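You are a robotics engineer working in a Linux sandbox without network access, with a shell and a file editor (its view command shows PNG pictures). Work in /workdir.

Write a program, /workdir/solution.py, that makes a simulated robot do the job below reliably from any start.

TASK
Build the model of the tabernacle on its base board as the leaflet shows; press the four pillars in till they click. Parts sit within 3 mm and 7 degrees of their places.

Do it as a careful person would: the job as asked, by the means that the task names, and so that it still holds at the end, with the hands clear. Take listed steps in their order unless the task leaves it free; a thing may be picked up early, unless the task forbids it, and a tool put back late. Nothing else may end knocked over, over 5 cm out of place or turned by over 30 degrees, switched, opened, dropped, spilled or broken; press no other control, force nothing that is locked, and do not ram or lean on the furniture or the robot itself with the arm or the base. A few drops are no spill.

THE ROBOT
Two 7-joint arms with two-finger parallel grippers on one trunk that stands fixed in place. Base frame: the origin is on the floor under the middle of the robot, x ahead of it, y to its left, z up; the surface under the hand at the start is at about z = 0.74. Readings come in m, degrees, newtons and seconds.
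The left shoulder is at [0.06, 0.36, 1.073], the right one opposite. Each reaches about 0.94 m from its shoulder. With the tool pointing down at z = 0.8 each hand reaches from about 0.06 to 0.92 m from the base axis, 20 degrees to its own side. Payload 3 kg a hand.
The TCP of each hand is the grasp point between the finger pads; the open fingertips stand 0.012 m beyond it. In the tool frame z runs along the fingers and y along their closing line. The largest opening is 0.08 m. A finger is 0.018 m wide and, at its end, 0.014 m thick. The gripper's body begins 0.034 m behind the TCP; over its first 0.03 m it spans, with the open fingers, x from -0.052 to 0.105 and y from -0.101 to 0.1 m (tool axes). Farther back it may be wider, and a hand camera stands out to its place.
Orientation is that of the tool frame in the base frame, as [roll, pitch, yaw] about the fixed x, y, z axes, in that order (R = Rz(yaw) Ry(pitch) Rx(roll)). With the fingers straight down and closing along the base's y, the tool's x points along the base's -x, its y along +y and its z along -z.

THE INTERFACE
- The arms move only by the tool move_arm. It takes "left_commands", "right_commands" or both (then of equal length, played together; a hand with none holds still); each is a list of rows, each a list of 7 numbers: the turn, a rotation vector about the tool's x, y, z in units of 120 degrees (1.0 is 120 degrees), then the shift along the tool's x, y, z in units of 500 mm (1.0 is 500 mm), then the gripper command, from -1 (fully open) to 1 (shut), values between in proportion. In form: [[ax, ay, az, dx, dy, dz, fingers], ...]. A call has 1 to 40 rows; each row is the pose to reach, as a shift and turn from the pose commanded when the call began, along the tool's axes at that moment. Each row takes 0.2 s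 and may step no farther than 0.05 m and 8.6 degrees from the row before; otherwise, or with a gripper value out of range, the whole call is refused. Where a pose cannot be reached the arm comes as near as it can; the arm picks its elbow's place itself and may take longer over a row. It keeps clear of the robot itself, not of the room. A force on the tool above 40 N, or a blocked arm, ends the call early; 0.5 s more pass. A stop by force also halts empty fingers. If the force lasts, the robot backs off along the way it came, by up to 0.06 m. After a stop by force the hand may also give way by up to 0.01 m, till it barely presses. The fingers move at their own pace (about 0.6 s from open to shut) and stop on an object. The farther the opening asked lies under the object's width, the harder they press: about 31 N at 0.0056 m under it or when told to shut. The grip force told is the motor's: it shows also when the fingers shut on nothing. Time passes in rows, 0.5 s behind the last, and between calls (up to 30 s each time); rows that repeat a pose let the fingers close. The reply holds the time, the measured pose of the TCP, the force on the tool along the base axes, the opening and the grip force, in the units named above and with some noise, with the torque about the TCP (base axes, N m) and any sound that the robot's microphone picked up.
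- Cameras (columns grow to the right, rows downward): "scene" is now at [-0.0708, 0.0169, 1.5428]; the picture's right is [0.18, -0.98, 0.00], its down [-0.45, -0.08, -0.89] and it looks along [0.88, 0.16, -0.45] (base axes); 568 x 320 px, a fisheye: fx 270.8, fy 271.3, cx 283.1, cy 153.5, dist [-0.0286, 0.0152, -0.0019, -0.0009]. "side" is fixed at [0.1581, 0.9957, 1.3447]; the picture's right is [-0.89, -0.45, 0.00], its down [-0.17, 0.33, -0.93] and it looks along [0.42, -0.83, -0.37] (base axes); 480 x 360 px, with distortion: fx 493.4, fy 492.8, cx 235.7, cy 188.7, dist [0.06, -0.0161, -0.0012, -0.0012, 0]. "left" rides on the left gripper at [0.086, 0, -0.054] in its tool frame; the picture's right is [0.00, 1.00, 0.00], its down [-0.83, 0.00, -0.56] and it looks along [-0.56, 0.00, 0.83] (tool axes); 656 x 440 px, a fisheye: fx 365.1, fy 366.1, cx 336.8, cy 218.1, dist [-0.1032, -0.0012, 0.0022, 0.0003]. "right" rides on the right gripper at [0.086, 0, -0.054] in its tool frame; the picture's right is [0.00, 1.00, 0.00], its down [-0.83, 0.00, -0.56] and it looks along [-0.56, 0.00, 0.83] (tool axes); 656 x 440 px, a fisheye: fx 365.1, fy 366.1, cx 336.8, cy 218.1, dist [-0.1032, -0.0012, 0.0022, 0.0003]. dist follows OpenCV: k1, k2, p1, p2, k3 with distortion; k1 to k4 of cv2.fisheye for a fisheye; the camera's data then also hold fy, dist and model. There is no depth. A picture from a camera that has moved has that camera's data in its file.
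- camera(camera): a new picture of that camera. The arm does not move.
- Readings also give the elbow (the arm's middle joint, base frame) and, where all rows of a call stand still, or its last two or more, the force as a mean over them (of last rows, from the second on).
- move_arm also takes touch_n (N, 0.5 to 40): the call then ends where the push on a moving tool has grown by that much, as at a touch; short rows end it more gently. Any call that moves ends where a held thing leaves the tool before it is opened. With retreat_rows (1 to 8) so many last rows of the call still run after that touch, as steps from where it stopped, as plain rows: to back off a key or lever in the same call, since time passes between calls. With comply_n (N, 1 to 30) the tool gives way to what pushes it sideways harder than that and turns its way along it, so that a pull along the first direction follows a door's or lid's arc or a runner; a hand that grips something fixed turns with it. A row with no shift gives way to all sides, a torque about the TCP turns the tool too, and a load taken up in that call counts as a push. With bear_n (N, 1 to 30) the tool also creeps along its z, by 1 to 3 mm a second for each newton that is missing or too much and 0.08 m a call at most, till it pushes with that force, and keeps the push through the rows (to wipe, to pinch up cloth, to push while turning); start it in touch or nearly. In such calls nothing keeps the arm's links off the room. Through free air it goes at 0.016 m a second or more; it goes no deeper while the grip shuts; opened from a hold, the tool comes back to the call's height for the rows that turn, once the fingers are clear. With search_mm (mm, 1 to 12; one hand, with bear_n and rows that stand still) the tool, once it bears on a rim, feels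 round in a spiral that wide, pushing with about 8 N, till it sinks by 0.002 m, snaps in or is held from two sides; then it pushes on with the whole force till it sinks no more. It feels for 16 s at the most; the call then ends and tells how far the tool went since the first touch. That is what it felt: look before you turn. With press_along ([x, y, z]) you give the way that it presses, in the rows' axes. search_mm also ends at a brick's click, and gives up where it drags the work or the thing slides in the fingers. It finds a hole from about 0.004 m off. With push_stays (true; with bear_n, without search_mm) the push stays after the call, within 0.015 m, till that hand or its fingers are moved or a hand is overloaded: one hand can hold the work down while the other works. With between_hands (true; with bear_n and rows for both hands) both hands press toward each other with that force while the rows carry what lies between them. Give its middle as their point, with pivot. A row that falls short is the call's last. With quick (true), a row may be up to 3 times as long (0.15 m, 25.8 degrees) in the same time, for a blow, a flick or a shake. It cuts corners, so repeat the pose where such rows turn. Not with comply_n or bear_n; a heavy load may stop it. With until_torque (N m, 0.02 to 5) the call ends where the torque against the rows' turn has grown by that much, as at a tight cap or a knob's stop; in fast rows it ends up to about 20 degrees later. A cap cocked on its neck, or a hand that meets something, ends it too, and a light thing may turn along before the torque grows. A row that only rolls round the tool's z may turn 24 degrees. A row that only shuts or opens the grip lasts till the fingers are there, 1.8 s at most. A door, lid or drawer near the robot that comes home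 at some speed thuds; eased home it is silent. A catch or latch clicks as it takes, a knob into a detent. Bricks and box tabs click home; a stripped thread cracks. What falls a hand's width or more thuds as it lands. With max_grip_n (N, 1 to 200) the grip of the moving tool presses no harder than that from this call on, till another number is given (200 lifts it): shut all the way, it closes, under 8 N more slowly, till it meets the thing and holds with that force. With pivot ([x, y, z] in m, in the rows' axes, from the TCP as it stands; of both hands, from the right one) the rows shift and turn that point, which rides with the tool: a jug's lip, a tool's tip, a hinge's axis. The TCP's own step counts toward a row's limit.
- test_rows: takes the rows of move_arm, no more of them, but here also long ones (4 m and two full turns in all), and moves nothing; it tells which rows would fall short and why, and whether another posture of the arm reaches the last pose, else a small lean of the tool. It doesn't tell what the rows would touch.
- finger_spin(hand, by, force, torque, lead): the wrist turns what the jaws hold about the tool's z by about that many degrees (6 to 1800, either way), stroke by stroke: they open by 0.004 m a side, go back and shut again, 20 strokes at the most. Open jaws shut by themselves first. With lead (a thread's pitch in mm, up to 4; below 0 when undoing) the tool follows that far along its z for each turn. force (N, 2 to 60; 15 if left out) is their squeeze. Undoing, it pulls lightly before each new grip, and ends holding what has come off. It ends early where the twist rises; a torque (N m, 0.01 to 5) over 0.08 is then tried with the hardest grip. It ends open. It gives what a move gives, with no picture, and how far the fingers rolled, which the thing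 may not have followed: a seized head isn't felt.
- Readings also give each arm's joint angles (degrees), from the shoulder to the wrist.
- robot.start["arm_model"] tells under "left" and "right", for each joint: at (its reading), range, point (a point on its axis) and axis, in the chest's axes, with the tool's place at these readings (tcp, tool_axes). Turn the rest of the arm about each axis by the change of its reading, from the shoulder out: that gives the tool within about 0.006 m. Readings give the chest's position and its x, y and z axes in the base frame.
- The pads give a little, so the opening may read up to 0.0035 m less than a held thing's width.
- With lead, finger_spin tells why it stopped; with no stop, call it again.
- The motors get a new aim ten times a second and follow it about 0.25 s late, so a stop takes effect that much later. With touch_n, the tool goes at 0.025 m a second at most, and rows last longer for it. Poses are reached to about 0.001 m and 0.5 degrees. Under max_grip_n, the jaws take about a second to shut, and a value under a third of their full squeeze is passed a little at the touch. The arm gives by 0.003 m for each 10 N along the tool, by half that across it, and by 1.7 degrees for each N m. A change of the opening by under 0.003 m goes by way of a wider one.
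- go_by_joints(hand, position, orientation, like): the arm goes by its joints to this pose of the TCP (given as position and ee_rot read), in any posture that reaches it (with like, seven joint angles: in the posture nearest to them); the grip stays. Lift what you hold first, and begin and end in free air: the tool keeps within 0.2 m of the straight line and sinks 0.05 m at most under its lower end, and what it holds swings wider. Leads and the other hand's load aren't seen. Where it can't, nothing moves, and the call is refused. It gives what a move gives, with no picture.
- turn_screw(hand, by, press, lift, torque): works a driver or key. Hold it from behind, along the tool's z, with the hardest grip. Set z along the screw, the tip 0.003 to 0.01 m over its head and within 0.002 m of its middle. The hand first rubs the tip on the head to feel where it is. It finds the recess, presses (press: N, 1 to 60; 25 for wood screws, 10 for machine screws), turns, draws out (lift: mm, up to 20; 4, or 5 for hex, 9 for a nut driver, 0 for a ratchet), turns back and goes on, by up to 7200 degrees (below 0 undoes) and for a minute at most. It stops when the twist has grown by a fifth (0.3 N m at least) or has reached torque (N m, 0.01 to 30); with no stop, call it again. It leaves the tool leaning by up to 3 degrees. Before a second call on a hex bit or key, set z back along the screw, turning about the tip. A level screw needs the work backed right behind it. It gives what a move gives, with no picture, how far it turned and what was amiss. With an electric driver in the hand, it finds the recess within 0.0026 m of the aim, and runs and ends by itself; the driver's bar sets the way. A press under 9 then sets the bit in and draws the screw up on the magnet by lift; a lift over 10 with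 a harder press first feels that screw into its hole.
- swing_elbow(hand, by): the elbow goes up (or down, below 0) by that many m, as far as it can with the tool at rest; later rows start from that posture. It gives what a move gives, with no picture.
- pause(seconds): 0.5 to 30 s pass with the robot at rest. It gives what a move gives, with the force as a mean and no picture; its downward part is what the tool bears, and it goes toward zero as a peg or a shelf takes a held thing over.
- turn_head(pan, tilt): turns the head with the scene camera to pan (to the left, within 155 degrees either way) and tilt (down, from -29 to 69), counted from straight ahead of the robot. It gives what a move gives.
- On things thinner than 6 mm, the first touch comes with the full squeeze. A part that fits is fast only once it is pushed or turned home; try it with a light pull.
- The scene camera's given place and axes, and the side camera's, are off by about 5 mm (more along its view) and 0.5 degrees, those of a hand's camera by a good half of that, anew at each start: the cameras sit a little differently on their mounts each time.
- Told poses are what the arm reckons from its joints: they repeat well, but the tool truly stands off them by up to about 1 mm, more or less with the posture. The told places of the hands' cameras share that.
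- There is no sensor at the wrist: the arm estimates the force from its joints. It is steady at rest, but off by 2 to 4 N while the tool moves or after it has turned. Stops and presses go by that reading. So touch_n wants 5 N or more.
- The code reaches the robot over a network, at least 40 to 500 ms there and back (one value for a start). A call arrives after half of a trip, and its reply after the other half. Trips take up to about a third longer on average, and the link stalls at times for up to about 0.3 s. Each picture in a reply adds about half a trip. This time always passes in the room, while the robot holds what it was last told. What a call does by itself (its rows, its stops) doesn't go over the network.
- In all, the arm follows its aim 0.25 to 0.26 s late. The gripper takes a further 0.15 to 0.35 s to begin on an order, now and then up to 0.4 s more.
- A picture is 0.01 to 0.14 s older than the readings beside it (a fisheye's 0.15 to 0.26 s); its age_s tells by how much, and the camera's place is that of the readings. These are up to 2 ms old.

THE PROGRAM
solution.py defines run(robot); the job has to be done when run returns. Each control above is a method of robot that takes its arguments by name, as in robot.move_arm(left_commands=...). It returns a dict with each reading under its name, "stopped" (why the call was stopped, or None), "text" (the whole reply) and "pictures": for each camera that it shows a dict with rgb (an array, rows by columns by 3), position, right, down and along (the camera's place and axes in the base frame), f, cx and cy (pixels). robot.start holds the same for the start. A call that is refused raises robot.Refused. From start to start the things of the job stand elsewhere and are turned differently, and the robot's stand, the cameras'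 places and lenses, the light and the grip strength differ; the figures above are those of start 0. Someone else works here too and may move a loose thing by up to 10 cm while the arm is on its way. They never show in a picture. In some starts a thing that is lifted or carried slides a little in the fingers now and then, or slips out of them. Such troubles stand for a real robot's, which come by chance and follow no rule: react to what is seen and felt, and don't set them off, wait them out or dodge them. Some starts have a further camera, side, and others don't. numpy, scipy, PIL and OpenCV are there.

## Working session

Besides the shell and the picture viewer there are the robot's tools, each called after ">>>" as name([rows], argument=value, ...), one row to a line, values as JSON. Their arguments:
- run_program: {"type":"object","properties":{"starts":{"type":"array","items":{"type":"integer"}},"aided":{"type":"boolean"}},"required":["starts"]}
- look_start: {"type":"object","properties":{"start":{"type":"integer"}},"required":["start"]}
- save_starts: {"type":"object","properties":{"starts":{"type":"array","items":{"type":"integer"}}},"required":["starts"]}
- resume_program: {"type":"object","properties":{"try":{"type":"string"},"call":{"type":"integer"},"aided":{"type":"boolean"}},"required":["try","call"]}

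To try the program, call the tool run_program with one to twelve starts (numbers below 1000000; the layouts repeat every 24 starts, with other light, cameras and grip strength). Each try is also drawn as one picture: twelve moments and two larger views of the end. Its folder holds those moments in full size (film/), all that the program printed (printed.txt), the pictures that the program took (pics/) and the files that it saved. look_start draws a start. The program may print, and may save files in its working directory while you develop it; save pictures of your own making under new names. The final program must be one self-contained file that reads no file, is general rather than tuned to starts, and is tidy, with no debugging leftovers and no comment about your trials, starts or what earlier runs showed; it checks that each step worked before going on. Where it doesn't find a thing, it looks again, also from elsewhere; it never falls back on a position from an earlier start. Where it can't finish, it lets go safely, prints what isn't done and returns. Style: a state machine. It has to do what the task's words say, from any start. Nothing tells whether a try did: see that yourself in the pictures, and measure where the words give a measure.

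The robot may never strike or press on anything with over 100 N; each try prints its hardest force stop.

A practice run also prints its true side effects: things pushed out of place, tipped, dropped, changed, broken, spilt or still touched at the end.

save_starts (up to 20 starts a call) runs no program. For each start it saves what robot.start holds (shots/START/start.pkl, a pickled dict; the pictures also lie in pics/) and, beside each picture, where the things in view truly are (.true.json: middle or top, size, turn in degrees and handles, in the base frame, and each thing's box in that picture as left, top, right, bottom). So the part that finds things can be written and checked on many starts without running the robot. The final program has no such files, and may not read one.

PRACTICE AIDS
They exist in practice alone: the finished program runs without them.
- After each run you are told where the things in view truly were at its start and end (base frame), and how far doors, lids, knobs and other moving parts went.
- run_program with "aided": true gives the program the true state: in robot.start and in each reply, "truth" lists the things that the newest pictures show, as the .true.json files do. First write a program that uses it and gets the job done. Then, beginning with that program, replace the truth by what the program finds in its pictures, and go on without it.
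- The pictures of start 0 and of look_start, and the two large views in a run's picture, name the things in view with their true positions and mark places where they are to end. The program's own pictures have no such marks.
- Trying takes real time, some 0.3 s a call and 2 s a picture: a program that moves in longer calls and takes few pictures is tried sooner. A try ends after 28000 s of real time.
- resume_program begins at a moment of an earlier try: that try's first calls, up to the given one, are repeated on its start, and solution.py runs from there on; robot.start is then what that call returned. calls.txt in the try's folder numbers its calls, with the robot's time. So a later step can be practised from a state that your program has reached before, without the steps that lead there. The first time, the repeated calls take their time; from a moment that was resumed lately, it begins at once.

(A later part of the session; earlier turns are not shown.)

```bash
cd /workdir; cat src/a_geometry.py src/b_kit.py
```

```text
"""Builds the tabernacle model on its base board with two arms and their hand cameras.

Lengths are in m and angles in degrees, but the kit is described in mm. A pose is a 4 x 4 matrix.
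"""
import functools
import itertools

import cv2
import numpy as np
from scipy.optimize import linear_sum_assignment
from scipy.spatial.transform import Rotation

MM = 0.001
UP = np.array([0.0, 0.0, 1.0])


# ---------------------------------------------------------------- poses

def shift(x=0.0, y=0.0, z=0.0):
    pose = np.eye(4)
    pose[:3, 3] = x, y, z
    return pose


def turn(axis, degrees):
    c, s = np.cos(np.radians(degrees)), np.sin(np.radians(degrees))
    i, j = {'x': (1, 2), 'y': (2, 0), 'z': (0, 1)}[axis]
    pose = np.eye(4)
    pose[i, i], pose[i, j], pose[j, i], pose[j, j] = c, -s, s, c
    return pose


def upright(x, y, z, yaw):
    return shift(x, y, z) @ turn('z', yaw)


def nudge(six):
    """The pose made by a shift and a rotation vector in degrees."""
    pose = shift(*six[:3])
    pose[:3, :3] = cv2.Rodrigues(np.radians(np.asarray(six[3:], float)))[0]
    return pose


def six_of(pose):
    return np.r_[pose[:3, 3], Rotation.from_matrix(pose[:3, :3]).as_rotvec(degrees=True)]


def inverse(pose):
    back = np.eye(4)
    back[:3, :3] = pose[:3, :3].T
    back[:3, 3] = -pose[:3, :3].T @ pose[:3, 3]
    return back


def apply(pose, points):
    return np.asarray(points, float) @ pose[:3, :3].T + pose[:3, 3]


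def unit(vectors):
    return vectors / (np.linalg.norm(vectors, axis=-1, keepdims=True) + 1e-12)


def yaw_of(pose):
    return np.degrees(np.arctan2(pose[1, 0] - pose[0, 1], pose[0, 0] + pose[1, 1]))


def lean_of(pose):
    return np.degrees(np.arccos(np.clip(pose[2, 2], -1, 1)))


def apart(a, b):
    """Distance and angle between two poses."""
    six = six_of(inverse(a) @ b)
    return np.linalg.norm(six[:3]), np.linalg.norm(six[3:])


# ---------------------------------------------------------------- solids

COLOURS = {
    'unknown': (120, 120, 120), 'table': (85, 99, 114), 'wood': (176, 154, 110), 'recess': (132, 115, 83),
    'silver': (175, 174, 165), 'hole': (48, 45, 39), 'gold': (160, 124, 34), 'bronze': (135, 77, 37),
    'flame': (215, 92, 33), 'water': (70, 137, 182), 'bread': (196, 178, 132), 'grey': (112, 108, 97),
    'coal': (60, 46, 39), 'red': (165, 58, 58), 'purple': (98, 70, 130), 'paper': (195, 191, 177),
    'hidden': (120, 120, 120)}
PAINT = {name: index for index, name in enumerate(COLOURS)}


class Solid:
    """A convex body between two rings of corners, given in mm; its side edges may be those of a round surface."""

    def __init__(self, lower, upper, paint, rounded=False):
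        lower, upper = np.asarray(lower, float) * MM, np.asarray(upper, float) * MM
        self.lower, self.upper, self.paint, self.rounded = lower, upper, PAINT[paint], rounded
        self.corners = np.r_[lower, upper]
        self.centre = self.corners.mean(0)
        self.radius = np.linalg.norm(self.corners - self.centre, axis=1).max()
        sides = np.cross(np.roll(upper, -1, 0) - lower, upper - np.roll(lower, -1, 0))
        caps = [np.cross(ring - ring.mean(0), np.roll(ring, -1, 0) - ring.mean(0)).sum(0) for ring in (lower, upper)]
        normals, anchors = unit(np.r_[sides, caps]), np.r_[lower, lower[:1], upper[:1]]
        self.normals = normals * np.sign(np.sum(normals * (anchors - self.centre), 1))[:, None]
        self.offsets = np.sum(self.normals * anchors, 1)

    def at(self, pose):
        return Solid(apply(pose, self.lower) / MM, apply(pose, self.upper) / MM, list(PAINT)[self.paint], self.rounded)

    def edges(self):
        """Each edge as its two ends, the normals of its two faces and whether it is only a facet's border."""
        count = len(self.lower)
        for i in range(count):
            j = (i + 1) % count
            yield self.lower[i], self.lower[j], self.normals[i], self.normals[count], False
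            yield self.upper[i], self.upper[j], self.normals[i], self.normals[count + 1], False
            yield self.lower[j], self.upper[j], self.normals[i], self.normals[j], self.rounded


def rectangle(x, y, long, wide, z):
    return [(x + a * long / 2, y + b * wide / 2, z) for a, b in ((-1, -1), (1, -1), (1, 1), (-1, 1))]


def circle(x, y, radius, z, count):
    return [(x + radius * np.cos(a), y + radius * np.sin(a), z) for a in np.arange(count) * 2 * np.pi / count]


def block(x, y, long, wide, z0, z1, paint):
    return [Solid(rectangle(x, y, long, wide, z0), rectangle(x, y, long, wide, z1), paint)]


def lathe(x, y, profile, paint, count=24):
    """A round body from its profile, a list of (radius, height)."""
    rings = [circle(x, y, radius, z, count) for radius, z in profile]
    return [Solid(a, b, paint, True) for a, b in zip(rings, rings[1:]) if a[0][2] != b[0][2]]


def rod(a, b, radius, paint):
    a, b = np.array(a, float), np.array(b, float)
    across = np.linalg.svd((b - a)[None])[2][1:]
    ring = np.array(circle(0, 0, radius, 0, 10))[:, :2] @ across
    return [Solid(a + ring, b + ring, paint, True)]


def fence(x, y, outer, bottom, top, z0, z1, paint):
    """Four walls round a pocket; outer, bottom and top are the (length, width) of the outside and of the pocket."""
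    rings = [rectangle(x, y, *size, z) for size, z in ((outer, z0), (bottom, z0), (outer, z1), (top, z1))]
    a, b, c, d = rings
    return [Solid([a[k - 1], a[k], b[k], b[k - 1]], [c[k - 1], c[k], d[k], d[k - 1]], paint) for k in range(4)]


def patch(x, y, long, wide, z, paint):
    """The mouth of a pocket, drawn on the face that it is cut into."""
    return block(x, y, long, wide, z - 0.02, z + 0.02, paint)


def spot(x, y, radius, z, paint):
    return lathe(x, y, [(radius, z - 0.02), (radius, z + 0.02)], paint)


class Shape:
    """A rigid body made of solids, with sample points along their edges."""

    def __init__(self, solids, spacing=1.5 * MM):
        self.solids = solids
        self.centres = np.array([solid.centre for solid in solids])
        self.radii = np.array([solid.radius for solid in solids])
        self.corners = np.concatenate([solid.corners for solid in solids])
        self.low, self.high = self.corners.min(0), self.corners.max(0)
        self.centre = (self.low + self.high) / 2
        self.radius = np.linalg.norm(self.corners - self.centre, axis=1).max()
        rows = []
        for index, solid in enumerate(solids):
            for number, (a, b, left, right, facet) in enumerate(solid.edges()):
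                length = np.linalg.norm(b - a)
                if length < 0.3 * MM or (solid.radius > 0 and number % 3 == 0 and self.is_flat(solid)):
                    continue
                count = max(1, round(length / spacing))
                for part in (np.arange(count) + 0.5) / count:
                    rows.append(np.r_[a + part * (b - a), (b - a) / length, left, right, facet,
                                      min(1.0, length / spacing), index, number, part])
        rows = np.array(rows)
        self.points, self.tangents, self.left, self.right = (rows[:, k:k + 3] for k in (0, 3, 6, 9))
        self.facet, self.share = rows[:, 12] > 0, rows[:, 13]
        self.origin = rows[:, 14:]

    @staticmethod
    def is_flat(solid):
        return np.linalg.norm(solid.upper[0] - solid.lower[0]) < 0.1 * MM


class Body:
    """A shape at a pose."""

    def __init__(self, shape, pose):
        self.shape, self.pose = shape, pose

    @property
    def centre(self):
        return apply(self.pose, self.shape.centre)


def cast(eye, rays, bodies):
    """What each ray from the eye meets first: its distance, paint, face normal and the body's index (or -1)."""
    depth, paint = np.full(len(rays), np.inf), np.zeros(len(rays), int)
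    normal, owner = np.zeros((len(rays), 3)), np.full(len(rays), -1)
    for number, body in enumerate(bodies):
        shape, start = body.shape, apply(inverse(body.pose), eye)
        own = rays @ body.pose[:3, :3]
        sight = shape.centre - start
        near = np.flatnonzero(sight @ sight - np.maximum(own @ sight, 0) ** 2 < shape.radius ** 2)
        if not len(near):
            continue
        sights = shape.centres - start
        close = np.sum(sights ** 2, 1) - np.maximum(own[near] @ sights.T, 0) ** 2 < shape.radii ** 2
        for index in np.flatnonzero(close.any(0)):
            solid, some = shape.solids[index], near[close[:, index]]
            slope = own[some] @ solid.normals.T
            reach = (solid.offsets - solid.normals @ start) / np.where(slope == 0, 1e-12, slope)
            entries = np.where(slope < 0, reach, -np.inf)
            enter, leave = entries.max(1), np.where(slope >= 0, reach, np.inf).min(1)
            hit = (enter < leave) & (enter > 0) & (enter < depth[some])
            some = some[hit]
            depth[some], paint[some], owner[some] = enter[hit], solid.paint, number
            normal[some] = solid.normals[entries[hit].argmax(1)] @ body.pose[:3, :3].T
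    return depth, paint, normal, owner


# ---------------------------------------------------------------- clearance

class Boxes:
    """Boxes as the poses of their middles and their half sizes."""

    def __init__(self, frames, halves):
        self.frames, self.halves = frames, halves

    @staticmethod
    def of(rows):
        """From rows of (x, y, long, wide, z0, z1) in mm."""
        rows = np.array(rows, float).reshape(-1, 6) * MM
        frames = np.array([shift(x, y, (z0 + z1) / 2) for x, y, _, _, z0, z1 in rows]).reshape(-1, 4, 4)
        return Boxes(frames, np.c_[rows[:, 2:4], rows[:, 5] - rows[:, 4]] / 2)

    def __add__(self, other):
        return Boxes(np.r_[self.frames, other.frames], np.r_[self.halves, other.halves])

    def at(self, pose):
        return Boxes(pose @ self.frames, self.halves)

    def columns(self):
        """Upright boxes that enclose these and all that lies under them."""
        frames, halves = [], []
        for frame, half in zip(self.frames, self.halves):
            longest = np.argmax(np.linalg.norm(frame[:2, :3], axis=0) * half)
            level = turn('z', np.degrees(np.arctan2(frame[1, longest], frame[0, longest])))
            frames.append(shift(*frame[:3, 3] - 0.1 * UP) @ level)
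            halves.append(np.abs(level[:3, :3].T @ frame[:3, :3]) @ half + 0.1 * UP)
        return Boxes(np.array(frames), np.array(halves))

    def clearance(self, poses, other, enough=0.03):
        """For each of the poses given to these boxes, at least how far they stay from the other boxes."""
        frames = (np.reshape(poses, (-1, 1, 4, 4)) @ self.frames).reshape(-1, 4, 4)
        halves = np.tile(self.halves, (len(frames) // len(self.halves), 1))
        spans = [np.einsum('nij,nj->ni', np.abs(f[:, :3, :3]), h) for f, h in ((frames, halves), (other.frames, other.halves))]
        gaps = np.abs(frames[:, None, :3, 3] - other.frames[:, :3, 3]) - spans[0][:, None] - spans[1]
        i, j = np.nonzero((gaps < enough).all(2))
        back = frames[i, :3, :3].transpose(0, 2, 1)
        turned = back @ other.frames[j, :3, :3]
        offset = back @ (other.frames[j, :3, 3:] - frames[i, :3, 3:])
        theirs = turned.transpose(0, 2, 1)
        ours = np.broadcast_to(np.eye(3), theirs.shape)
        axes = np.concatenate([ours, theirs, unit(np.cross(ours[:, :, None], theirs[:, None])).reshape(-1, 9, 3)], 1)
        spaces = np.abs(axes @ offset) - np.abs(axes) @ halves[i, :, None] - np.abs(axes @ turned) @ other.halves[j, :, None]
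        least = np.full(len(frames) // len(self.halves), enough)
        np.minimum.at(least, i // len(self.halves), spaces.max((1, 2)))
        return least

    def distance(self, points):
        """From each point to the nearest box."""
        local = np.einsum('...mi,mij->...mj', points[..., None, :] - self.frames[:, :3, 3], self.frames[:, :3, :3])
        return np.linalg.norm(np.maximum(np.abs(local) - self.halves, 0), axis=-1).min(-1)


# ---------------------------------------------------------------- the kit

SIGNS = (-1, 1)
CORNERS = tuple(itertools.product(SIGNS, SIGNS))
BOARD_TOP, RECESS_FLOOR, SLOT_TOP = 19, 14, 30
SOCKETS = [(u, 46 * v) for u in (-82, 58) for v in SIGNS]
SLOTS = [(-126, 46 * v, 55.7, 12.6) for v in SIGNS] + [(-12, 46 * v, 107.7, 12.6) for v in SIGNS] + [(-164, 0, 12.6, 75.4)]
RACK_PITCH, RACK_FLOOR = 35, 5


class Kind:
    """A sort of thing.

    It has a look (solids), boxes that enclose it (x, y, long, wide, z0, z1), grips (the point between the pads, the
    direction of the closing line, the width there) and the number of ways it can be turned about z and be the same.
    """

    def __init__(self, name, solids, boxes, grips=(), rough=(), turns=2, spacing=1.2):
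        self.name, self.shape, self.grips, self.turns = name, Shape(solids, spacing * MM), grips, turns
        self.boxes, self.rough = Boxes.of(boxes), rough
        self.round = turns > 4
        self.height = self.shape.high[2]

    def yaws(self, step):
        """Turns about z that differ in how they look."""
        return np.arange(0, 360 / self.turns, step)


def squarely(z, along_x, along_y):
    return [((0, 0, z), 0, along_x), ((0, 0, z), 90, along_y)]


def anywhere(z, width, step=15):
    return [((0, 0, z), direction, width) for direction in range(0, 180, step)]


def askew(z):
    return [(roll, z) for roll in (-20, -10, 0, 10, 20)]


def horns(offset, z0, z1, paint):
    return [s for a, b in CORNERS for s in lathe(a * offset, b * offset, [(1.7, z0), (0.5, z1)], paint, 10)]


def make_board():
    solids = block(0, 0, 364, 150, 3, BOARD_TOP, 'wood') + spot(97.4, 0, 10.2, BOARD_TOP, 'recess')
    for recess in ((-126, 0, 19.5, 31.5), (-52, 0, 15.3, 15.3), (4.2, 20, 30.2, 17.5), (4, -20, 23.3, 15.3),
                   (149.8, 0, 42.4, 42.4)):
        solids += patch(*recess, BOARD_TOP, 'recess')
    for u, v, long, wide in SLOTS:
        inner = np.array([long - 7, wide - 7])
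        solids += block(u, v, long, wide, BOARD_TOP, SLOT_TOP - 1.5, 'hidden') + patch(u, v, *inner, SLOT_TOP - 1.5, 'hole')
        solids += fence(u, v, (long, wide), inner, inner + 3, SLOT_TOP - 1.5, SLOT_TOP, 'silver')
    for u, v in SOCKETS:
        solids += block(u, v, 17.8, 17.8, BOARD_TOP, SLOT_TOP - 0.5, 'recess') + patch(u, v, 17.8, 17.8, SLOT_TOP - 0.5, 'silver')
    boxes = [(0, 0, 364, 150, 0, BOARD_TOP)] + [(*slot, 0, SLOT_TOP) for slot in SLOTS]
    boxes += [(u, v, 18, 18, 0, SLOT_TOP) for u, v in SOCKETS]
    grips = [((u, 46 * v, 26), 90, 12.6) for u in (-45, -12, 30) for v in SIGNS]
    return Kind('base board', solids, boxes, grips, turns=1, spacing=3)


def make_rack():
    gaps = [(k * RACK_PITCH, 5.7 if k < 2 else 3.9) for k in range(-3, 4)]
    stops = [-121] + [x + side * gap / 2 for x, gap in gaps for side in SIGNS] + [121]
    solids = block(0, 0, 242, 90, 0, RACK_FLOOR, 'grey')
    for a, b in zip(stops[::2], stops[1::2]):
        solids += block((a + b) / 2, 0, b - a, 90, RACK_FLOOR, 13, 'grey')
    return Kind('panel rack', solids, [(0, 0, 242, 90, 0, 13)], turns=1, spacing=4)


def make_holder():
    solids = block(0, 0, 76, 76, 0, 19.5, 'grey')
    for a, b in CORNERS:
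        solids += spot(21 * a, 21 * b, 7.6, 19.5, 'hole')
    return Kind('pillar holder', solids, [(0, 0, 76, 76, 0, 19.5)], turns=4, spacing=3)


def make_leaflet():
    """The leaflet stands on its foot and leans back."""
    lean = turn('y', 24.3)
    sheet = Solid(*(apply(lean, rectangle(0.5, 0, 1, 422, z)) for z in (0, 350)), 'unknown')
    kind = Kind('leaflet', [sheet], [(30, 0, 60, 430, 0, 355)], turns=1, spacing=50)
    kind.boxes = kind.boxes.at(lean)
    return kind


def make_altar():
    solids = block(0, 0, 40, 40, 0, 21.8, 'bronze') + fence(0, 0, (40, 40), (29.6, 29.6), (29.6, 29.6), 21.8, 29, 'bronze')
    boxes = [(0, 0, 40, 40, 0, 29)] + [(17.8 * a, 17.8 * b, 3.6, 3.6, 29, 34) for a, b in CORNERS]
    return Kind('bronze altar', solids + horns(17.8, 29, 33.5, 'bronze'), boxes, squarely(17, 40, 40), askew(22), turns=4)


def make_foot():
    solids = lathe(0, 0, [(9, 0), (9, 12.9), (6.6, 17), (7, 19.2), (2.9, 19.2), (2.9, 24.3), (1.9, 25.5)], 'bronze')
    return Kind('laver foot', solids, [(0, 0, 17, 17, 0, 19), (0, 0, 6, 6, 19, 26)], anywhere(12, 18), askew(13), turns=24)


def make_lampstand():
    solids = block(0, 0, 22, 14, 0, 14, 'gold') + lathe(0, 0, [(3.5, 14), (1.6, 19), (1.6, 44.7)], 'gold', 12)
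    for k in range(-3, 4):
        solids += lathe(6 * k, 0, [(2.1, 44.7), (2.1, 48.5)], 'gold', 12)
    for k in (1, 2, 3):
        arc = [(6 * k * np.cos(a), 0, 39 - 6 * k * np.sin(a)) for a in np.linspace(0, np.pi, 2 * k + 3)]
        path = [(6 * k, 0, 44.7)] + arc + [(-6 * k, 0, 44.7)]
        for a, b in zip(path, path[1:]):
            solids += rod(a, b, 1.4, 'gold')
    return Kind('lampstand', solids, [(0, 0, 22, 14, 0, 14), (0, 0, 40, 4.2, 14, 49)], [((0, 0, 36), 90, 4)], [(0, 40)])


def make_showbread():
    solids = block(0, 0, 28, 16, 0, 5.7, 'gold') + block(0, 0, 30, 18, 15.4, 22.2, 'gold')
    for a, b in CORNERS:
        solids += block(11.5 * a, 5.5 * b, 3.8, 3.8, 5.7, 15.4, 'gold')
    for a in SIGNS:
        solids += lathe(7 * a, 0, [(5.4, 22.2), (5.4, 30.3)], 'bread')
    boxes = [(0, 0, 30, 18, 0, 22.2), (0, 0, 25, 11, 22, 31)]
    return Kind('showbread table', solids, boxes, squarely(15, 30, 18) + [((0, 0, 22), 90, 18)], [(0, 21)])


def make_incense():
    solids = block(0, 0, 14, 14, 0, 26.6, 'gold') + block(0, 0, 16, 16, 26.6, 30.1, 'gold') + horns(6, 30.1, 34.5, 'gold')
    return Kind('incense altar', solids, [(0, 0, 16, 16, 0, 35)], squarely(22, 16, 16), [(0, 26)], turns=4)


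def make_ark():
    solids = block(0, 0, 18, 30, 0, 11.6, 'gold') + fence(0, 0, (18, 30), (13, 24.2), (13, 24.2), 11.6, 25, 'gold')
    for a in SIGNS:
        solids += rod((10.2 * a, -27, 8.1), (10.2 * a, 27, 8.1), 1.3, 'gold')
    boxes = [(0, 0, 18, 30, 0, 25)] + [(10.2 * a, 0, 2.6, 54, 6.8, 9.4) for a in SIGNS]
    return Kind('ark', solids, boxes, squarely(17, 18, 30), askew(21))


def make_grate():
    solids = block(0, 0, 28, 28, 0, 5.1, 'coal') + lathe(0, 0, [(8.1, 5.1), (8.1, 19.1), (0.6, 27.7)], 'flame')
    return Kind('fire grate', solids, [(0, 0, 28, 28, 0, 5.1), (0, 0, 15, 15, 5, 28)], anywhere(15, 16.2), askew(16), turns=4)


def make_basin():
    solids = lathe(0, 0, [(7.8, 0), (13.1, 4.2), (16.1, 8.7), (16.1, 17.6)], 'bronze', 32) + spot(0, 0, 14.5, 17.6, 'water')
    return Kind('laver basin', solids, [(0, 0, 32, 20, 0, 17.6), (0, 0, 20, 32, 0, 17.6)], anywhere(10, 32.2), askew(14), turns=24)


def make_lid():
    solids = block(0, 0, 10.7, 22.4, 0, 6.7, 'gold') + block(0, 0, 18, 30, 6.7, 9.7, 'gold')
    for b in SIGNS:
        solids += lathe(0, 10.3 * b, [(3.7, 9.7), (2.5, 19.4), (1.8, 21), (1, 24)], 'gold', 12)
    for a, b in CORNERS:
        tip = [(x, y, 25.2 + (4.5 - b * y) / 4) for x, y, _ in rectangle(4.6 * a, 4.5 * b, 2.2, 6.9, 0)]
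        solids.append(Solid(rectangle(4.6 * a, 9.4 * b, 2.2, 6.9, 9.7), tip, 'gold'))
    return Kind('ark lid', solids, [(0, 0, 18, 30, 0, 9.7), (0, 0, 11.4, 28, 9.7, 26)], [((0, 0, 17), 0, 11.4)], [(0, 11), (0, 19)])


def make_pillar():
    profile = [(2.6, 0), (3.9, 1.9), (3.9, 9.8), (6, 9.8), (6, 73), (7.4, 78), (7.4, 79.5), (2.6, 79.5), (2.6, 88), (0.9, 91.5)]
    boxes = [(0, 0, 12, 12, 0, 73), (0, 0, 14, 14, 73, 80), (0, 0, 5, 5, 80, 92)]
    return Kind('pillar', lathe(0, 0, profile, 'gold'), boxes, anywhere(64, 12), turns=24, spacing=1.5)


def make_wall(name, length):
    solids = block(0, 0, length - 8, 4.5, 0, 10, 'gold') + block(0, 0, length, 4.5, 10, 76, 'gold')
    return Kind(name, solids, [(0, 0, length, 4.5, 0, 76)], [((0, 0, z), 90, 4.5) for z in (56, 62)], spacing=2)


def make_curtain(name, paint):
    solids = block(0, 0, 70, 2.9, 0, 64, paint) + block(0, 0, 112, 14, 64, 70.5, paint)
    for a in SIGNS:
        solids += spot(46 * a, 0, 3.2, 70.5, 'hole')
    return Kind(name, solids, [(0, 0, 70, 2.9, 0, 64), (0, 0, 112, 14, 64, 70.5)], [((0, 0, 63), 90, 14)], spacing=2)


BOARD, RACK, HOLDER, LEAFLET = make_board(), make_rack(), make_holder(), make_leaflet()
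ALTAR, FOOT, LAMPSTAND, SHOWBREAD = make_altar(), make_foot(), make_lampstand(), make_showbread()
INCENSE, ARK, GRATE, BASIN, LID, PILLAR = make_incense(), make_ark(), make_grate(), make_basin(), make_lid(), make_pillar()
SHORT_WALL, LONG_WALL, END_WALL = make_wall('short wall', 56), make_wall('long wall', 108), make_wall('end wall', 76)
SCREEN, VEIL = make_curtain('red screen', 'red'), make_curtain('purple veil', 'purple')
FURNITURE = (ALTAR, FOOT, LAMPSTAND, SHOWBREAD, INCENSE, ARK, GRATE, BASIN, LID)
PANELS = (SHORT_WALL, LONG_WALL, END_WALL, SCREEN, VEIL)
RACK_LOAD = (SHORT_WALL, LONG_WALL, END_WALL, SHORT_WALL, LONG_WALL, VEIL, SCREEN)


def spot_on(x, y, z, yaw=0):
    return upright(x * MM, y * MM, z * MM, yaw)


RACK_SPOTS = [spot_on(k * RACK_PITCH, 0, RACK_FLOOR, 90) for k in range(-3, 4)]
HOLDER_SPOTS = [spot_on(21 * a, 21 * b, 2) for a, b in CORNERS]


class Seat:
    """A place for a part: the leaflet's step, what goes there, on which kind of host, where on it and how deep it goes in."""

    def __init__(self, step, kind, host, spot, depth):
        self.step, self.kind, self.host, self.spot, self.depth = step, kind, host, spot, depth * MM


def leaflet_seats():
    """The seats in the leaflet's order; within a step the far and the low parts come first."""
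    recesses = ((ALTAR, 149.8, 0), (FOOT, 97.4, 0), (SHOWBREAD, 4.2, 20), (INCENSE, -52, 0), (ARK, -126, 0), (LAMPSTAND, 4, -20))
    seats = [Seat(2, kind, BOARD, spot_on(u, v, RECESS_FLOOR), 5) for kind, u, v in recesses]
    seats += [Seat(3, GRATE, ALTAR, spot_on(0, 0, 21.8), 7.2), Seat(3, BASIN, FOOT, spot_on(0, 0, 19.2), 6.3),
              Seat(3, LID, ARK, spot_on(0, 0, 18.3), 6.7)]
    seats += [Seat(4, PILLAR, BOARD, spot_on(u, v, 18.3), 11) for u, v in sorted(SOCKETS, key=lambda place: -place[1])]
    seats += [Seat(5, kind, BOARD, spot_on(u, v, BOARD_TOP, yaw), 11) for kind, u, v, yaw in (
        (SHORT_WALL, -126, 46, 0), (LONG_WALL, -12, 46, 0), (END_WALL, -164, 0, 90), (SHORT_WALL, -126, -46, 0),
        (LONG_WALL, -12, -46, 0))]
    return seats + [Seat(6, kind, BOARD, spot_on(u, 0, 33.8, 90), 12) for kind, u in ((SCREEN, 58), (VEIL, -82))]


def loaded(kind, loads):
    """The shape of a kind with things at its spots."""
    solids = [solid.at(spot) for load, spot in loads for solid in load.shape.solids]
    return Shape(kind.shape.solids + solids, 1.0)


# ---------------------------------------------------------------- the hand

PAD_POINT, FINGERTIP, WIDEST = 7 * MM, 12 * MM, 80 * MM
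CAMERA_AT, CAMERA_SLANT = np.array([86, 0, -54]) * MM, 34
DOWN = turn('y', 180)
HAND = Boxes.of([(0, 0, 48, 208, -50, -34), (0, 0, 64, 208, -150, -50), (-39, 0, 26, 36, -82, -42), (92, 0, 42, 44, -90, -44),
                 (60, 0, 60, 44, -110, -80), (0, 0, 92, 92, -290, -150)])


def finger_boxes(gap):
    return Boxes.of([(0, side * (gap / MM + inner + outer) / 2, wide, outer - inner, z0, z1) for side in SIGNS
                     for wide, inner, outer, z0, z1 in ((18, 0, 14.5, -8, 12), (19, 3, 20, -15, -8), (21, 6, 26.5, -34, -15))])


@functools.lru_cache(maxsize=None)
def hand_shape(gap):
    """What the hand hides from its camera at an opening in mm."""
    solids = block(0, 0, 41, 208, -100, -34, 'hidden')
    for side in SIGNS:
        rings = [rectangle(0, side * (gap / 2 + (inner + outer) / 2), wide, outer - inner, z) for z, wide, inner, outer in (
            (12.5, 18.5, -0.3, 15), (-8, 18.5, -0.3, 17), (-8.5, 18.5, 4, 17), (-22, 22, 8, 27.5), (-34, 22, 8, 27.5))]
        solids += [Solid(a, b, 'hidden') for a, b in zip(rings, rings[1:])]
    return Shape(solids, 1.0)
```

```bash
cd /workdir; cat src/c_edges.py src/d_silhouettes.py
```

```text
# ---------------------------------------------------------------- pictures and their edges

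class View:
    """A picture of a hand camera, with the hand as it was at that time."""

    def __init__(self, picture, tool, gap, mount, balance):
        self.rgb = np.asarray(picture['rgb'], np.float32) * np.float32(balance)
        self.focal = np.array([picture['f'], picture['fy']])
        self.middle = np.array([picture['cx'], picture['cy']])
        self.angles = np.linspace(0, 1.35, 700)
        self.radii = self.angles * np.polyval(np.r_[picture['dist'][3::-1], 1], self.angles ** 2)
        self.told = shift(*picture['position'])
        self.told[:3, :3] = Rotation.from_matrix(np.c_[picture['right'], picture['down'], picture['along']]).as_matrix()
        self.tool, self.hand = tool, Body(hand_shape(round(gap / MM, 1)), tool)
        self.pose = self.told @ mount
        dark = (self.rgb.max(2) < 14).astype(np.uint8)
        rows, columns = np.indices(dark.shape)
        dark &= np.hypot(columns - self.middle[0], rows - self.middle[1]) > 0.45 * dark.shape[1]
        lit = 1 - cv2.morphologyEx(dark, cv2.MORPH_OPEN, np.ones((5, 5), np.uint8))
        self.room = cv2.distanceTransform(np.pad(lit, 1), cv2.DIST_L2, 3)[1:-1, 1:-1]

    def project_own(self, points):
        aside = np.hypot(points[..., 0], points[..., 1]) + 1e-12
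        radius = np.interp(np.arctan2(aside, points[..., 2]), self.angles, self.radii, right=9.0)
        return self.middle + self.focal * points[..., :2] * (radius / aside)[..., None]

    def project(self, points):
        return self.project_own(apply(inverse(self.pose), points))

    def rays(self, pixels):
        flat = (pixels - self.middle) / self.focal
        angle = np.interp(np.linalg.norm(flat, axis=-1), self.radii, self.angles)[..., None]
        return np.concatenate([unit(flat) * np.sin(angle), np.cos(angle)], -1) @ self.pose[:3, :3].T

    def margin(self, pixels):
        """How many pixels each place lies inside the lit picture."""
        return sample(self.room, pixels)

    @property
    def eye(self):
        return self.pose[:3, 3]


def sample(image, pixels):
    """The image's values at pixel places of any array shape; zero outside of it."""
    flat = np.asarray(pixels, np.float32).reshape(-1, 2)
    padded = np.zeros((len(flat) // 512 * 512 + 512, 2), np.float32)
    padded[:len(flat)] = flat
    values = cv2.remap(image, padded.reshape(-1, 512, 2), None, cv2.INTER_LINEAR)
    return values.reshape(len(padded), -1)[:len(flat)].reshape(np.shape(pixels)[:-1] + image.shape[2:])


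def tint(rgb):
    """Colour without brightness, on a scale where a colour cast is only an offset."""
    logs = np.log(np.asarray(rgb, np.float32) + 10)
    return logs - logs.mean(-1, keepdims=True)


TINTS = tint(list(COLOURS.values()))
LIGHTNESS = np.log(np.mean(list(COLOURS.values()), 1))


class Outline:
    """The edge points of a body that a view should show, and where the picture does show them."""

    def __init__(self, view, body, others):
        self.view, shape = view, body.shape
        sight = shape.points - apply(inverse(body.pose), view.eye)
        left, right = np.sum(sight * shape.left, 1) < 0, np.sum(sight * shape.right, 1) < 0
        index = np.flatnonzero(np.where(shape.facet, left != right, left | right))
        points = apply(body.pose, shape.points[index])
        pixels = view.project(points)
        along = view.project(points + shape.tangents[index] @ body.pose[:3, :3].T * MM) - pixels
        keep = (view.margin(pixels) > 5) & (np.linalg.norm(along, axis=1) > 0.25)
        index, points, pixels, along = index[keep], points[keep], pixels[keep], along[keep]
        across = unit(along) @ np.array([[0.0, 1.0], [-1.0, 0.0]])
        probes = view.rays(pixels + np.array([-1.6, -0.3, 0.3, 1.6])[:, None, None] * across).reshape(-1, 3)
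        depth, paint, normal, owner = (a.reshape((5, len(index)) + a.shape[1:]) for a in cast(
            view.eye, np.r_[probes, unit(points - view.eye)], [body] + others))
        seen = (depth[4] > np.linalg.norm(points - view.eye, axis=1) - 0.4 * MM) & (owner[1:3] == 0).any(0)
        seen &= (paint != PAINT['hidden']).all(0) & (paint[0] == paint[1]) & (paint[2] == paint[3])
        crease = (np.sum(normal[1] * normal[2], 1) < 0.6) & (np.sum(normal[0] * normal[3], 1) < 0.6)
        keep = seen & ((paint[1] != paint[2]) | crease)
        self.index, self.across, self.paints = index[keep], across[keep], paint[1:3, keep]
        self.points = shape.points[self.index]
        self.contrast = TINTS[self.paints[1]] - TINTS[self.paints[0]]
        self.coloured = (np.linalg.norm(self.contrast, axis=1) > 0.2) & (self.paints > 0).all(0)
        self.worth = shape.share[self.index] * np.minimum(1, np.linalg.norm(along[keep], axis=1) / 2)
        self.worth *= np.where(self.paints[0] == self.paints[1], 0.25, 1.0)
        self.outer = (owner[1] != owner[2])[keep] & self.coloured
        self.found, self.weight = pixels[keep], np.zeros(len(self.index))

    def search(self, pose, reach):
        """Looks across each edge, with the body at this pose, for the likeliest step in colour within reach pixels."""
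        if not len(self.index):
            return self
        pixels = self.view.project(apply(pose, self.points))
        steps = np.arange(-np.ceil(reach) - 3, np.ceil(reach) + 3.1, 0.5)
        line = pixels[:, None] + steps[:, None] * self.across[:, None]
        along = (self.across @ np.array([[0.0, 1.0], [-1.0, 0.0]]))[:, None]
        rgb = sum(sample(self.view.rgb, line + k * along) for k in (-1.2, 0, 1.2)) / 3
        before, after = (rgb[:, :-12] + rgb[:, 2:-10]) / 2, (rgb[:, 10:-2] + rgb[:, 12:]) / 2
        slope = (rgb[:, 7:-5] + rgb[:, 8:-4] - rgb[:, 4:-8] - rgb[:, 5:-7]) / 2
        steps, size = steps[6:-6], np.linalg.norm(self.contrast, axis=1)[:, None]
        match = np.einsum('nkc,nc->nk', tint(after) - tint(before), unit(self.contrast)) / (0.6 * size + 1e-6)
        lighter = (LIGHTNESS[self.paints[1]] - LIGHTNESS[self.paints[0]])[:, None] * (self.paints > 0).all(0)[:, None]
        plain = np.where((np.abs(lighter) > 0.2) & (lighter * slope.sum(2) < 0), 0.1, 1.0)
        gate = np.where(self.coloured[:, None], np.clip(match, 0, 1) ** 2, plain)
        steep = np.linalg.norm(slope, axis=2)
        strength = np.minimum(steep / (rgb.mean((1, 2))[:, None] + 25), 0.5) ** 0.5 * gate
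        peak = (steep >= np.roll(steep, 1, 1)) & (steep >= np.roll(steep, -1, 1)) & (steep > 5)
        peak[:, [0, -1]] = False
        score = peak * strength * np.exp(-0.5 * (steps / reach) ** 2) * (self.view.margin(line[:, 6:-6]) > 4)
        rows, best = np.arange(len(score)), np.clip(score.argmax(1), 1, len(steps) - 2)
        a, b, c = (steep[rows, best + k] for k in (-1, 0, 1))
        offset = steps[best] + 0.5 * np.clip((a - c) / (2 * (a - 2 * b + c) - 1e-6), -0.5, 0.5)
        self.found = pixels + offset[:, None] * self.across
        self.weight = self.worth * np.clip((strength[rows, best] * peak[rows, best] - 0.1) / 0.35, 0, 1)
        self.weight *= np.where(self.outer, 1.0, min(1.0, (4 / reach) ** 3))
        return self

    def misses(self, in_camera):
        """How many pixels each found edge lies from the model's, with the body at this pose in the camera's frame."""
        return np.sum((self.view.project_own(apply(in_camera, self.points)) - self.found) * self.across, 1)


def settle(misses, weights, x, spread, scale, rounds=3):
    """Robust least squares: minimises the weighted misses, with a prior of the given spread around zero."""
    x, spread = np.array(x, float), np.asarray(spread, float)
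    steps = np.minimum(spread, 1.0) * 1e-3
    for _ in range(rounds):
        now = misses(x)
        slopes = np.array([(misses(x + step) - now) / step.sum() for step in np.diag(steps)]).T * spread
        robust = weights / (1 + (now / scale) ** 2) ** 2
        normal = slopes.T @ (slopes * robust[:, None]) + np.eye(len(x))
        x -= spread * np.linalg.solve(normal, slopes.T @ (robust * now) + x / spread)
    return x, spread * np.sqrt(np.diag(np.linalg.inv(normal)))


def spread_of(millimetres, degrees):
    """How far a pose may be off along and about its three axes."""
    return np.r_[np.broadcast_to(millimetres, 3) * MM, np.broadcast_to(degrees, 3)]


def agreement(outlines, misses):
    """The share of the expected edges that are found where they should be."""
    hits = np.concatenate([outline.weight for outline in outlines]) * np.exp(-0.5 * (misses / 1.2) ** 2)
    return hits.sum() / (sum(outline.worth.sum() for outline in outlines) + 3)


class Fit:
    """The pose of a body refined by its edges in some views. The spread is meant in the frame, else in its own axes."""

    def __init__(self, views, body, others, spread, reach=8, frame=None):
        frame = body.pose if frame is None else frame
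        within = inverse(frame) @ body.pose
        cameras = [inverse(view.pose) @ frame for view in views]

        def misses(six):
            return np.concatenate([o.misses(camera @ nudge(six) @ within) for o, camera in zip(outlines, cameras)])

        self.six, self.pose = np.zeros(6), body.pose
        for number, reach in enumerate(np.geomspace(reach, 2, 5 if reach > 4 else 3)):
            if number % 2 == 0:
                outlines = [Outline(view, Body(body.shape, self.pose), others + [view.hand]) for view in views]
            weights = np.concatenate([outline.search(self.pose, reach).weight for outline in outlines])
            self.six, self.doubt = settle(misses, 0.5 * weights, self.six, spread, max(0.8, reach / 2.5))
            self.pose = frame @ nudge(self.six) @ within
        self.outlines, self.quality = outlines, agreement(outlines, misses(self.six))


def calibrate(views, board, others):
    """Finds how a camera sits on its mount, and the board's pose, from views of the board from many sides."""
    def cameras(x):
        return [view.told @ nudge(x[6:12]) @ nudge(six) for view, six in zip(views, x[12:].reshape(-1, 6))]

    def misses(x):
        pose = board.pose @ nudge(x[:6])
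        return np.concatenate([outline.misses(inverse(camera) @ pose) for outline, camera in zip(outlines, cameras(x))])

    spread = np.r_[spread_of((8, 8, 3), (0.1, 0.1, 2)), spread_of(3, 0.5), np.tile(spread_of(0.4, 0.08), len(views))]
    x = np.zeros(len(spread))
    for reach in (30, 18, 10, 6, 4, 3, 2):
        body = Body(board.shape, board.pose @ nudge(x[:6]))
        for view, camera in zip(views, cameras(x)):
            view.pose = camera
        outlines = [Outline(view, body, others + [view.hand]).search(body.pose, reach) for view in views]
        x = settle(misses, 0.5 * np.concatenate([o.weight for o in outlines]), x, spread, max(0.8, reach / 2.5), 2)[0]
    return nudge(x[6:12]), board.pose @ nudge(x[:6]), agreement(outlines, misses(x))


# ---------------------------------------------------------------- finding things by their colours and silhouettes

def chroma(rgb):
    """Colour without brightness, as a point of a plane with grey at its origin."""
    red, green, blue = np.moveaxis(np.asarray(rgb, np.float32) + 2, -1, 0)
    total = red + green + blue
    return np.stack([0.707 * (red - blue) / total, 1.225 * (green / total - 1 / 3)], -1)


CHROMAS = chroma(list(COLOURS.values()))


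def balance_of(picture):
    """The channel gains that give the blue table top its known colour."""
    rgb = cv2.blur(np.asarray(picture['rgb'], np.float32), (5, 5))[::3, ::3].reshape(-1, 3)
    blue = rgb[(rgb[:, 2] > 1.12 * rgb[:, 0] + 3) & (rgb[:, 1] > rgb[:, 0]) & (rgb[:, 0] > 20)]
    if len(blue) < 500:
        return None
    gains = np.array(COLOURS['table']) / np.median(blue / blue.sum(1)[:, None], 0)
    return gains / gains.mean()


def misfit(chromas, paint):
    """From 0, where a colour is that of the paint (one, or one for each), to 1, where it surely is not."""
    known = CHROMAS[paint]
    strength, way, off = np.linalg.norm(known, axis=-1), unit(known), chromas - known
    along = np.sum(off * way, -1) / (0.04 + 0.55 * strength)
    across = (off[..., 0] * way[..., 1] - off[..., 1] * way[..., 0]) / (0.03 + 0.2 * strength)
    return np.where(paint == PAINT['unknown'], 0.6, np.minimum(1, np.hypot(along, across)))


class Evidence:
    """A view set against what is known of the scene, to tell where a further thing would explain it better."""

    STEP = 3

    def __init__(self, view, bodies):
        self.view = view
        rows, columns = np.indices(view.rgb.shape[:2])[:, 1::self.STEP, 1::self.STEP]
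        rays = view.rays(np.stack([columns, rows], -1).reshape(-1, 2))
        self.depth, self.paint = (a.reshape(rows.shape) for a in cast(view.eye, rays, bodies + [view.hand])[:2])

    def gains(self, points, paints, slack):
        """For each paint what it gains at these points, which may lie the slack behind known things; and which are seen."""
        pixels = self.view.project(points)
        cells = np.clip(np.rint((pixels[..., ::-1] - 1) / self.STEP).astype(int), 0, np.array(self.depth.shape) - 1)
        depth, known = (a[cells[..., 0], cells[..., 1]] for a in (self.depth, self.paint))
        seen = (self.view.margin(pixels) > 3) & (known != PAINT['hidden'])
        seen &= depth > np.linalg.norm(points - self.view.eye, axis=-1) - slack
        colours = chroma(sample(self.view.rgb, pixels))
        before = misfit(colours, known)
        return [np.float32((before - misfit(colours, paint)) * seen) for paint in paints], seen


class Plan:
    """A map of the work area from above."""

    CELL = 3 * MM
    POINTS = np.stack(np.mgrid[0.35:1.2:CELL, -0.8:0.55:CELL], -1)

    def __init__(self, evidence, height, paints, reach=0.42):
        points = np.dstack([self.POINTS, np.full(self.POINTS.shape[:2], height)])
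        total, self.count = 0, 0
        for item in evidence:
            gains, seen = item.gains(points, paints, 0.02)
            seen &= np.linalg.norm(points - item.view.eye, axis=-1) < reach
            total, self.count = total + np.max(gains, 0).clip(0) * seen, self.count + seen
        self.gain, self.points = np.float32(total / np.maximum(self.count, 1)), points

    def peaks(self, size, count, allowed=True):
        """The places where a thing of this size is likeliest."""
        smooth, found = cv2.GaussianBlur(self.gain, (0, 0), size / 4 / self.CELL) * allowed, []
        while len(found) < count and smooth.max() > 0.06:
            found.append(self.points[np.unravel_index(smooth.argmax(), smooth.shape)])
            smooth[np.linalg.norm(self.points - found[-1], axis=-1) < size] = 0
        return found

    def patches(self, mask):
        """The outlines of a mask's patches, without specks."""
        mask = cv2.morphologyEx(mask.astype(np.uint8), cv2.MORPH_OPEN, np.ones((7, 7), np.uint8))
        contours = cv2.findContours(mask, cv2.RETR_EXTERNAL, cv2.CHAIN_APPROX_SIMPLE)[0]
        return [self.POINTS[contour[:, 0, 1], contour[:, 0, 0]] for contour in contours]


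class Window:
    """What a view shows round one place, redrawn as by a pinhole camera that aims at it."""

    def __init__(self, evidence, centre, shape, leeway, cell):
        eye, self.cell, self.shape = evidence.view.eye, cell, shape
        self.distance, ahead = np.linalg.norm(centre - eye), unit(centre - eye)
        right = unit(np.cross(evidence.view.pose[:3, 1], ahead))
        self.axes = np.c_[right, np.cross(ahead, right), ahead]
        self.inner, self.leeway = int(1.05 * shape.radius / cell) + 2, int(leeway / cell) + 1
        steps = np.arange(-self.inner - self.leeway, self.inner + self.leeway + 1) * cell
        points = centre + steps[None, :, None] * self.axes[:, 0] + steps[:, None, None] * self.axes[:, 1]
        self.paints = sorted({solid.paint for solid in shape.solids} - {PAINT['hidden']})
        self.gains, seen = evidence.gains(points, self.paints, shape.radius + leeway / 2)
        self.worth = seen[self.leeway:-self.leeway, self.leeway:-self.leeway].mean() ** 2 / self.distance

    def scores(self, rotation, offsets):
        """The gain in area for the shape so turned, with its middle at each offset from the window's place."""
        local = (self.shape.corners - self.shape.centre) @ (self.axes.T @ rotation).T
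        flat = local[:, :2] * self.distance / np.maximum(self.distance + local[:, 2:], 0.03) / self.cell
        corners, start = np.int32(np.rint((flat + self.inner) * 16)), 0
        canvas = np.zeros((2 * self.inner + 1,) * 2, np.uint8)
        for solid in self.shape.solids:
            cv2.fillConvexPoly(canvas, cv2.convexHull(corners[start:start + len(solid.corners)]), solid.paint, shift=4)
            start += len(solid.corners)
        total = sum(cv2.matchTemplate(gain, np.float32(canvas == paint), cv2.TM_CCORR)
                    for gain, paint in zip(self.gains, self.paints))
        moved = offsets @ self.axes
        places = moved[:, :2] * self.distance / (self.distance + moved[:, 2:]) / self.cell + self.leeway
        return sample(total, places) * self.cell ** 2, np.count_nonzero(canvas) * self.cell ** 2


class Match:
    """The best pose of a shape among the given rotations near a place: its gain in area and in share of its silhouette."""

    def __init__(self, evidence, shape, centre, rotations, leeway, heights=(0.0,)):
        cell = max(MM, shape.radius / 45)
        windows = sorted((Window(e, centre, shape, leeway + np.ptp(heights), cell) for e in evidence), key=lambda w: -w.worth)
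        windows = [w for w in windows[:4] if w.worth > 0.3 * windows[0].worth]
        steps = np.arange(-int(leeway / cell), int(leeway / cell) + 1) * cell
        offsets = np.stack(np.meshgrid(steps, steps, heights), -1).reshape(-1, 3)
        self.gain, self.share, self.pose = -1.0, 0.0, None
        for rotation in rotations if windows else ():
            gains, areas = zip(*(w.scores(rotation, offsets) for w in windows))
            gains = np.mean(gains, 0)
            if gains.max() > self.gain:
                self.gain, self.share = gains.max(), gains.max() / np.mean(areas)
                self.pose = shift(*centre + offsets[gains.argmax()] - rotation @ shape.centre)
                self.pose[:3, :3] = rotation


def match_standing(evidence, shape, place, floor, yaws, leeway):
    """The best match for a shape that stands upright on a floor near a place."""
    centre = np.r_[place[:2], floor + shape.centre[2]]
    return Match(evidence, shape, centre, [turn('z', yaw)[:3, :3] for yaw in yaws], leeway)


def locate(evidence, shape, place, floor, yaws, leeway):
    """As match_standing, and then once more with finer turns round the best."""
    coarse = match_standing(evidence, shape, place, floor, yaws, leeway)
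    if coarse.pose is None or len(yaws) == 1:
        return coarse
    finer = yaw_of(coarse.pose) + np.linspace(-0.8, 0.8, 9) * (yaws[1] - yaws[0])
    return match_standing(evidence, shape, apply(coarse.pose, shape.centre), floor, finer, leeway / 2)
```

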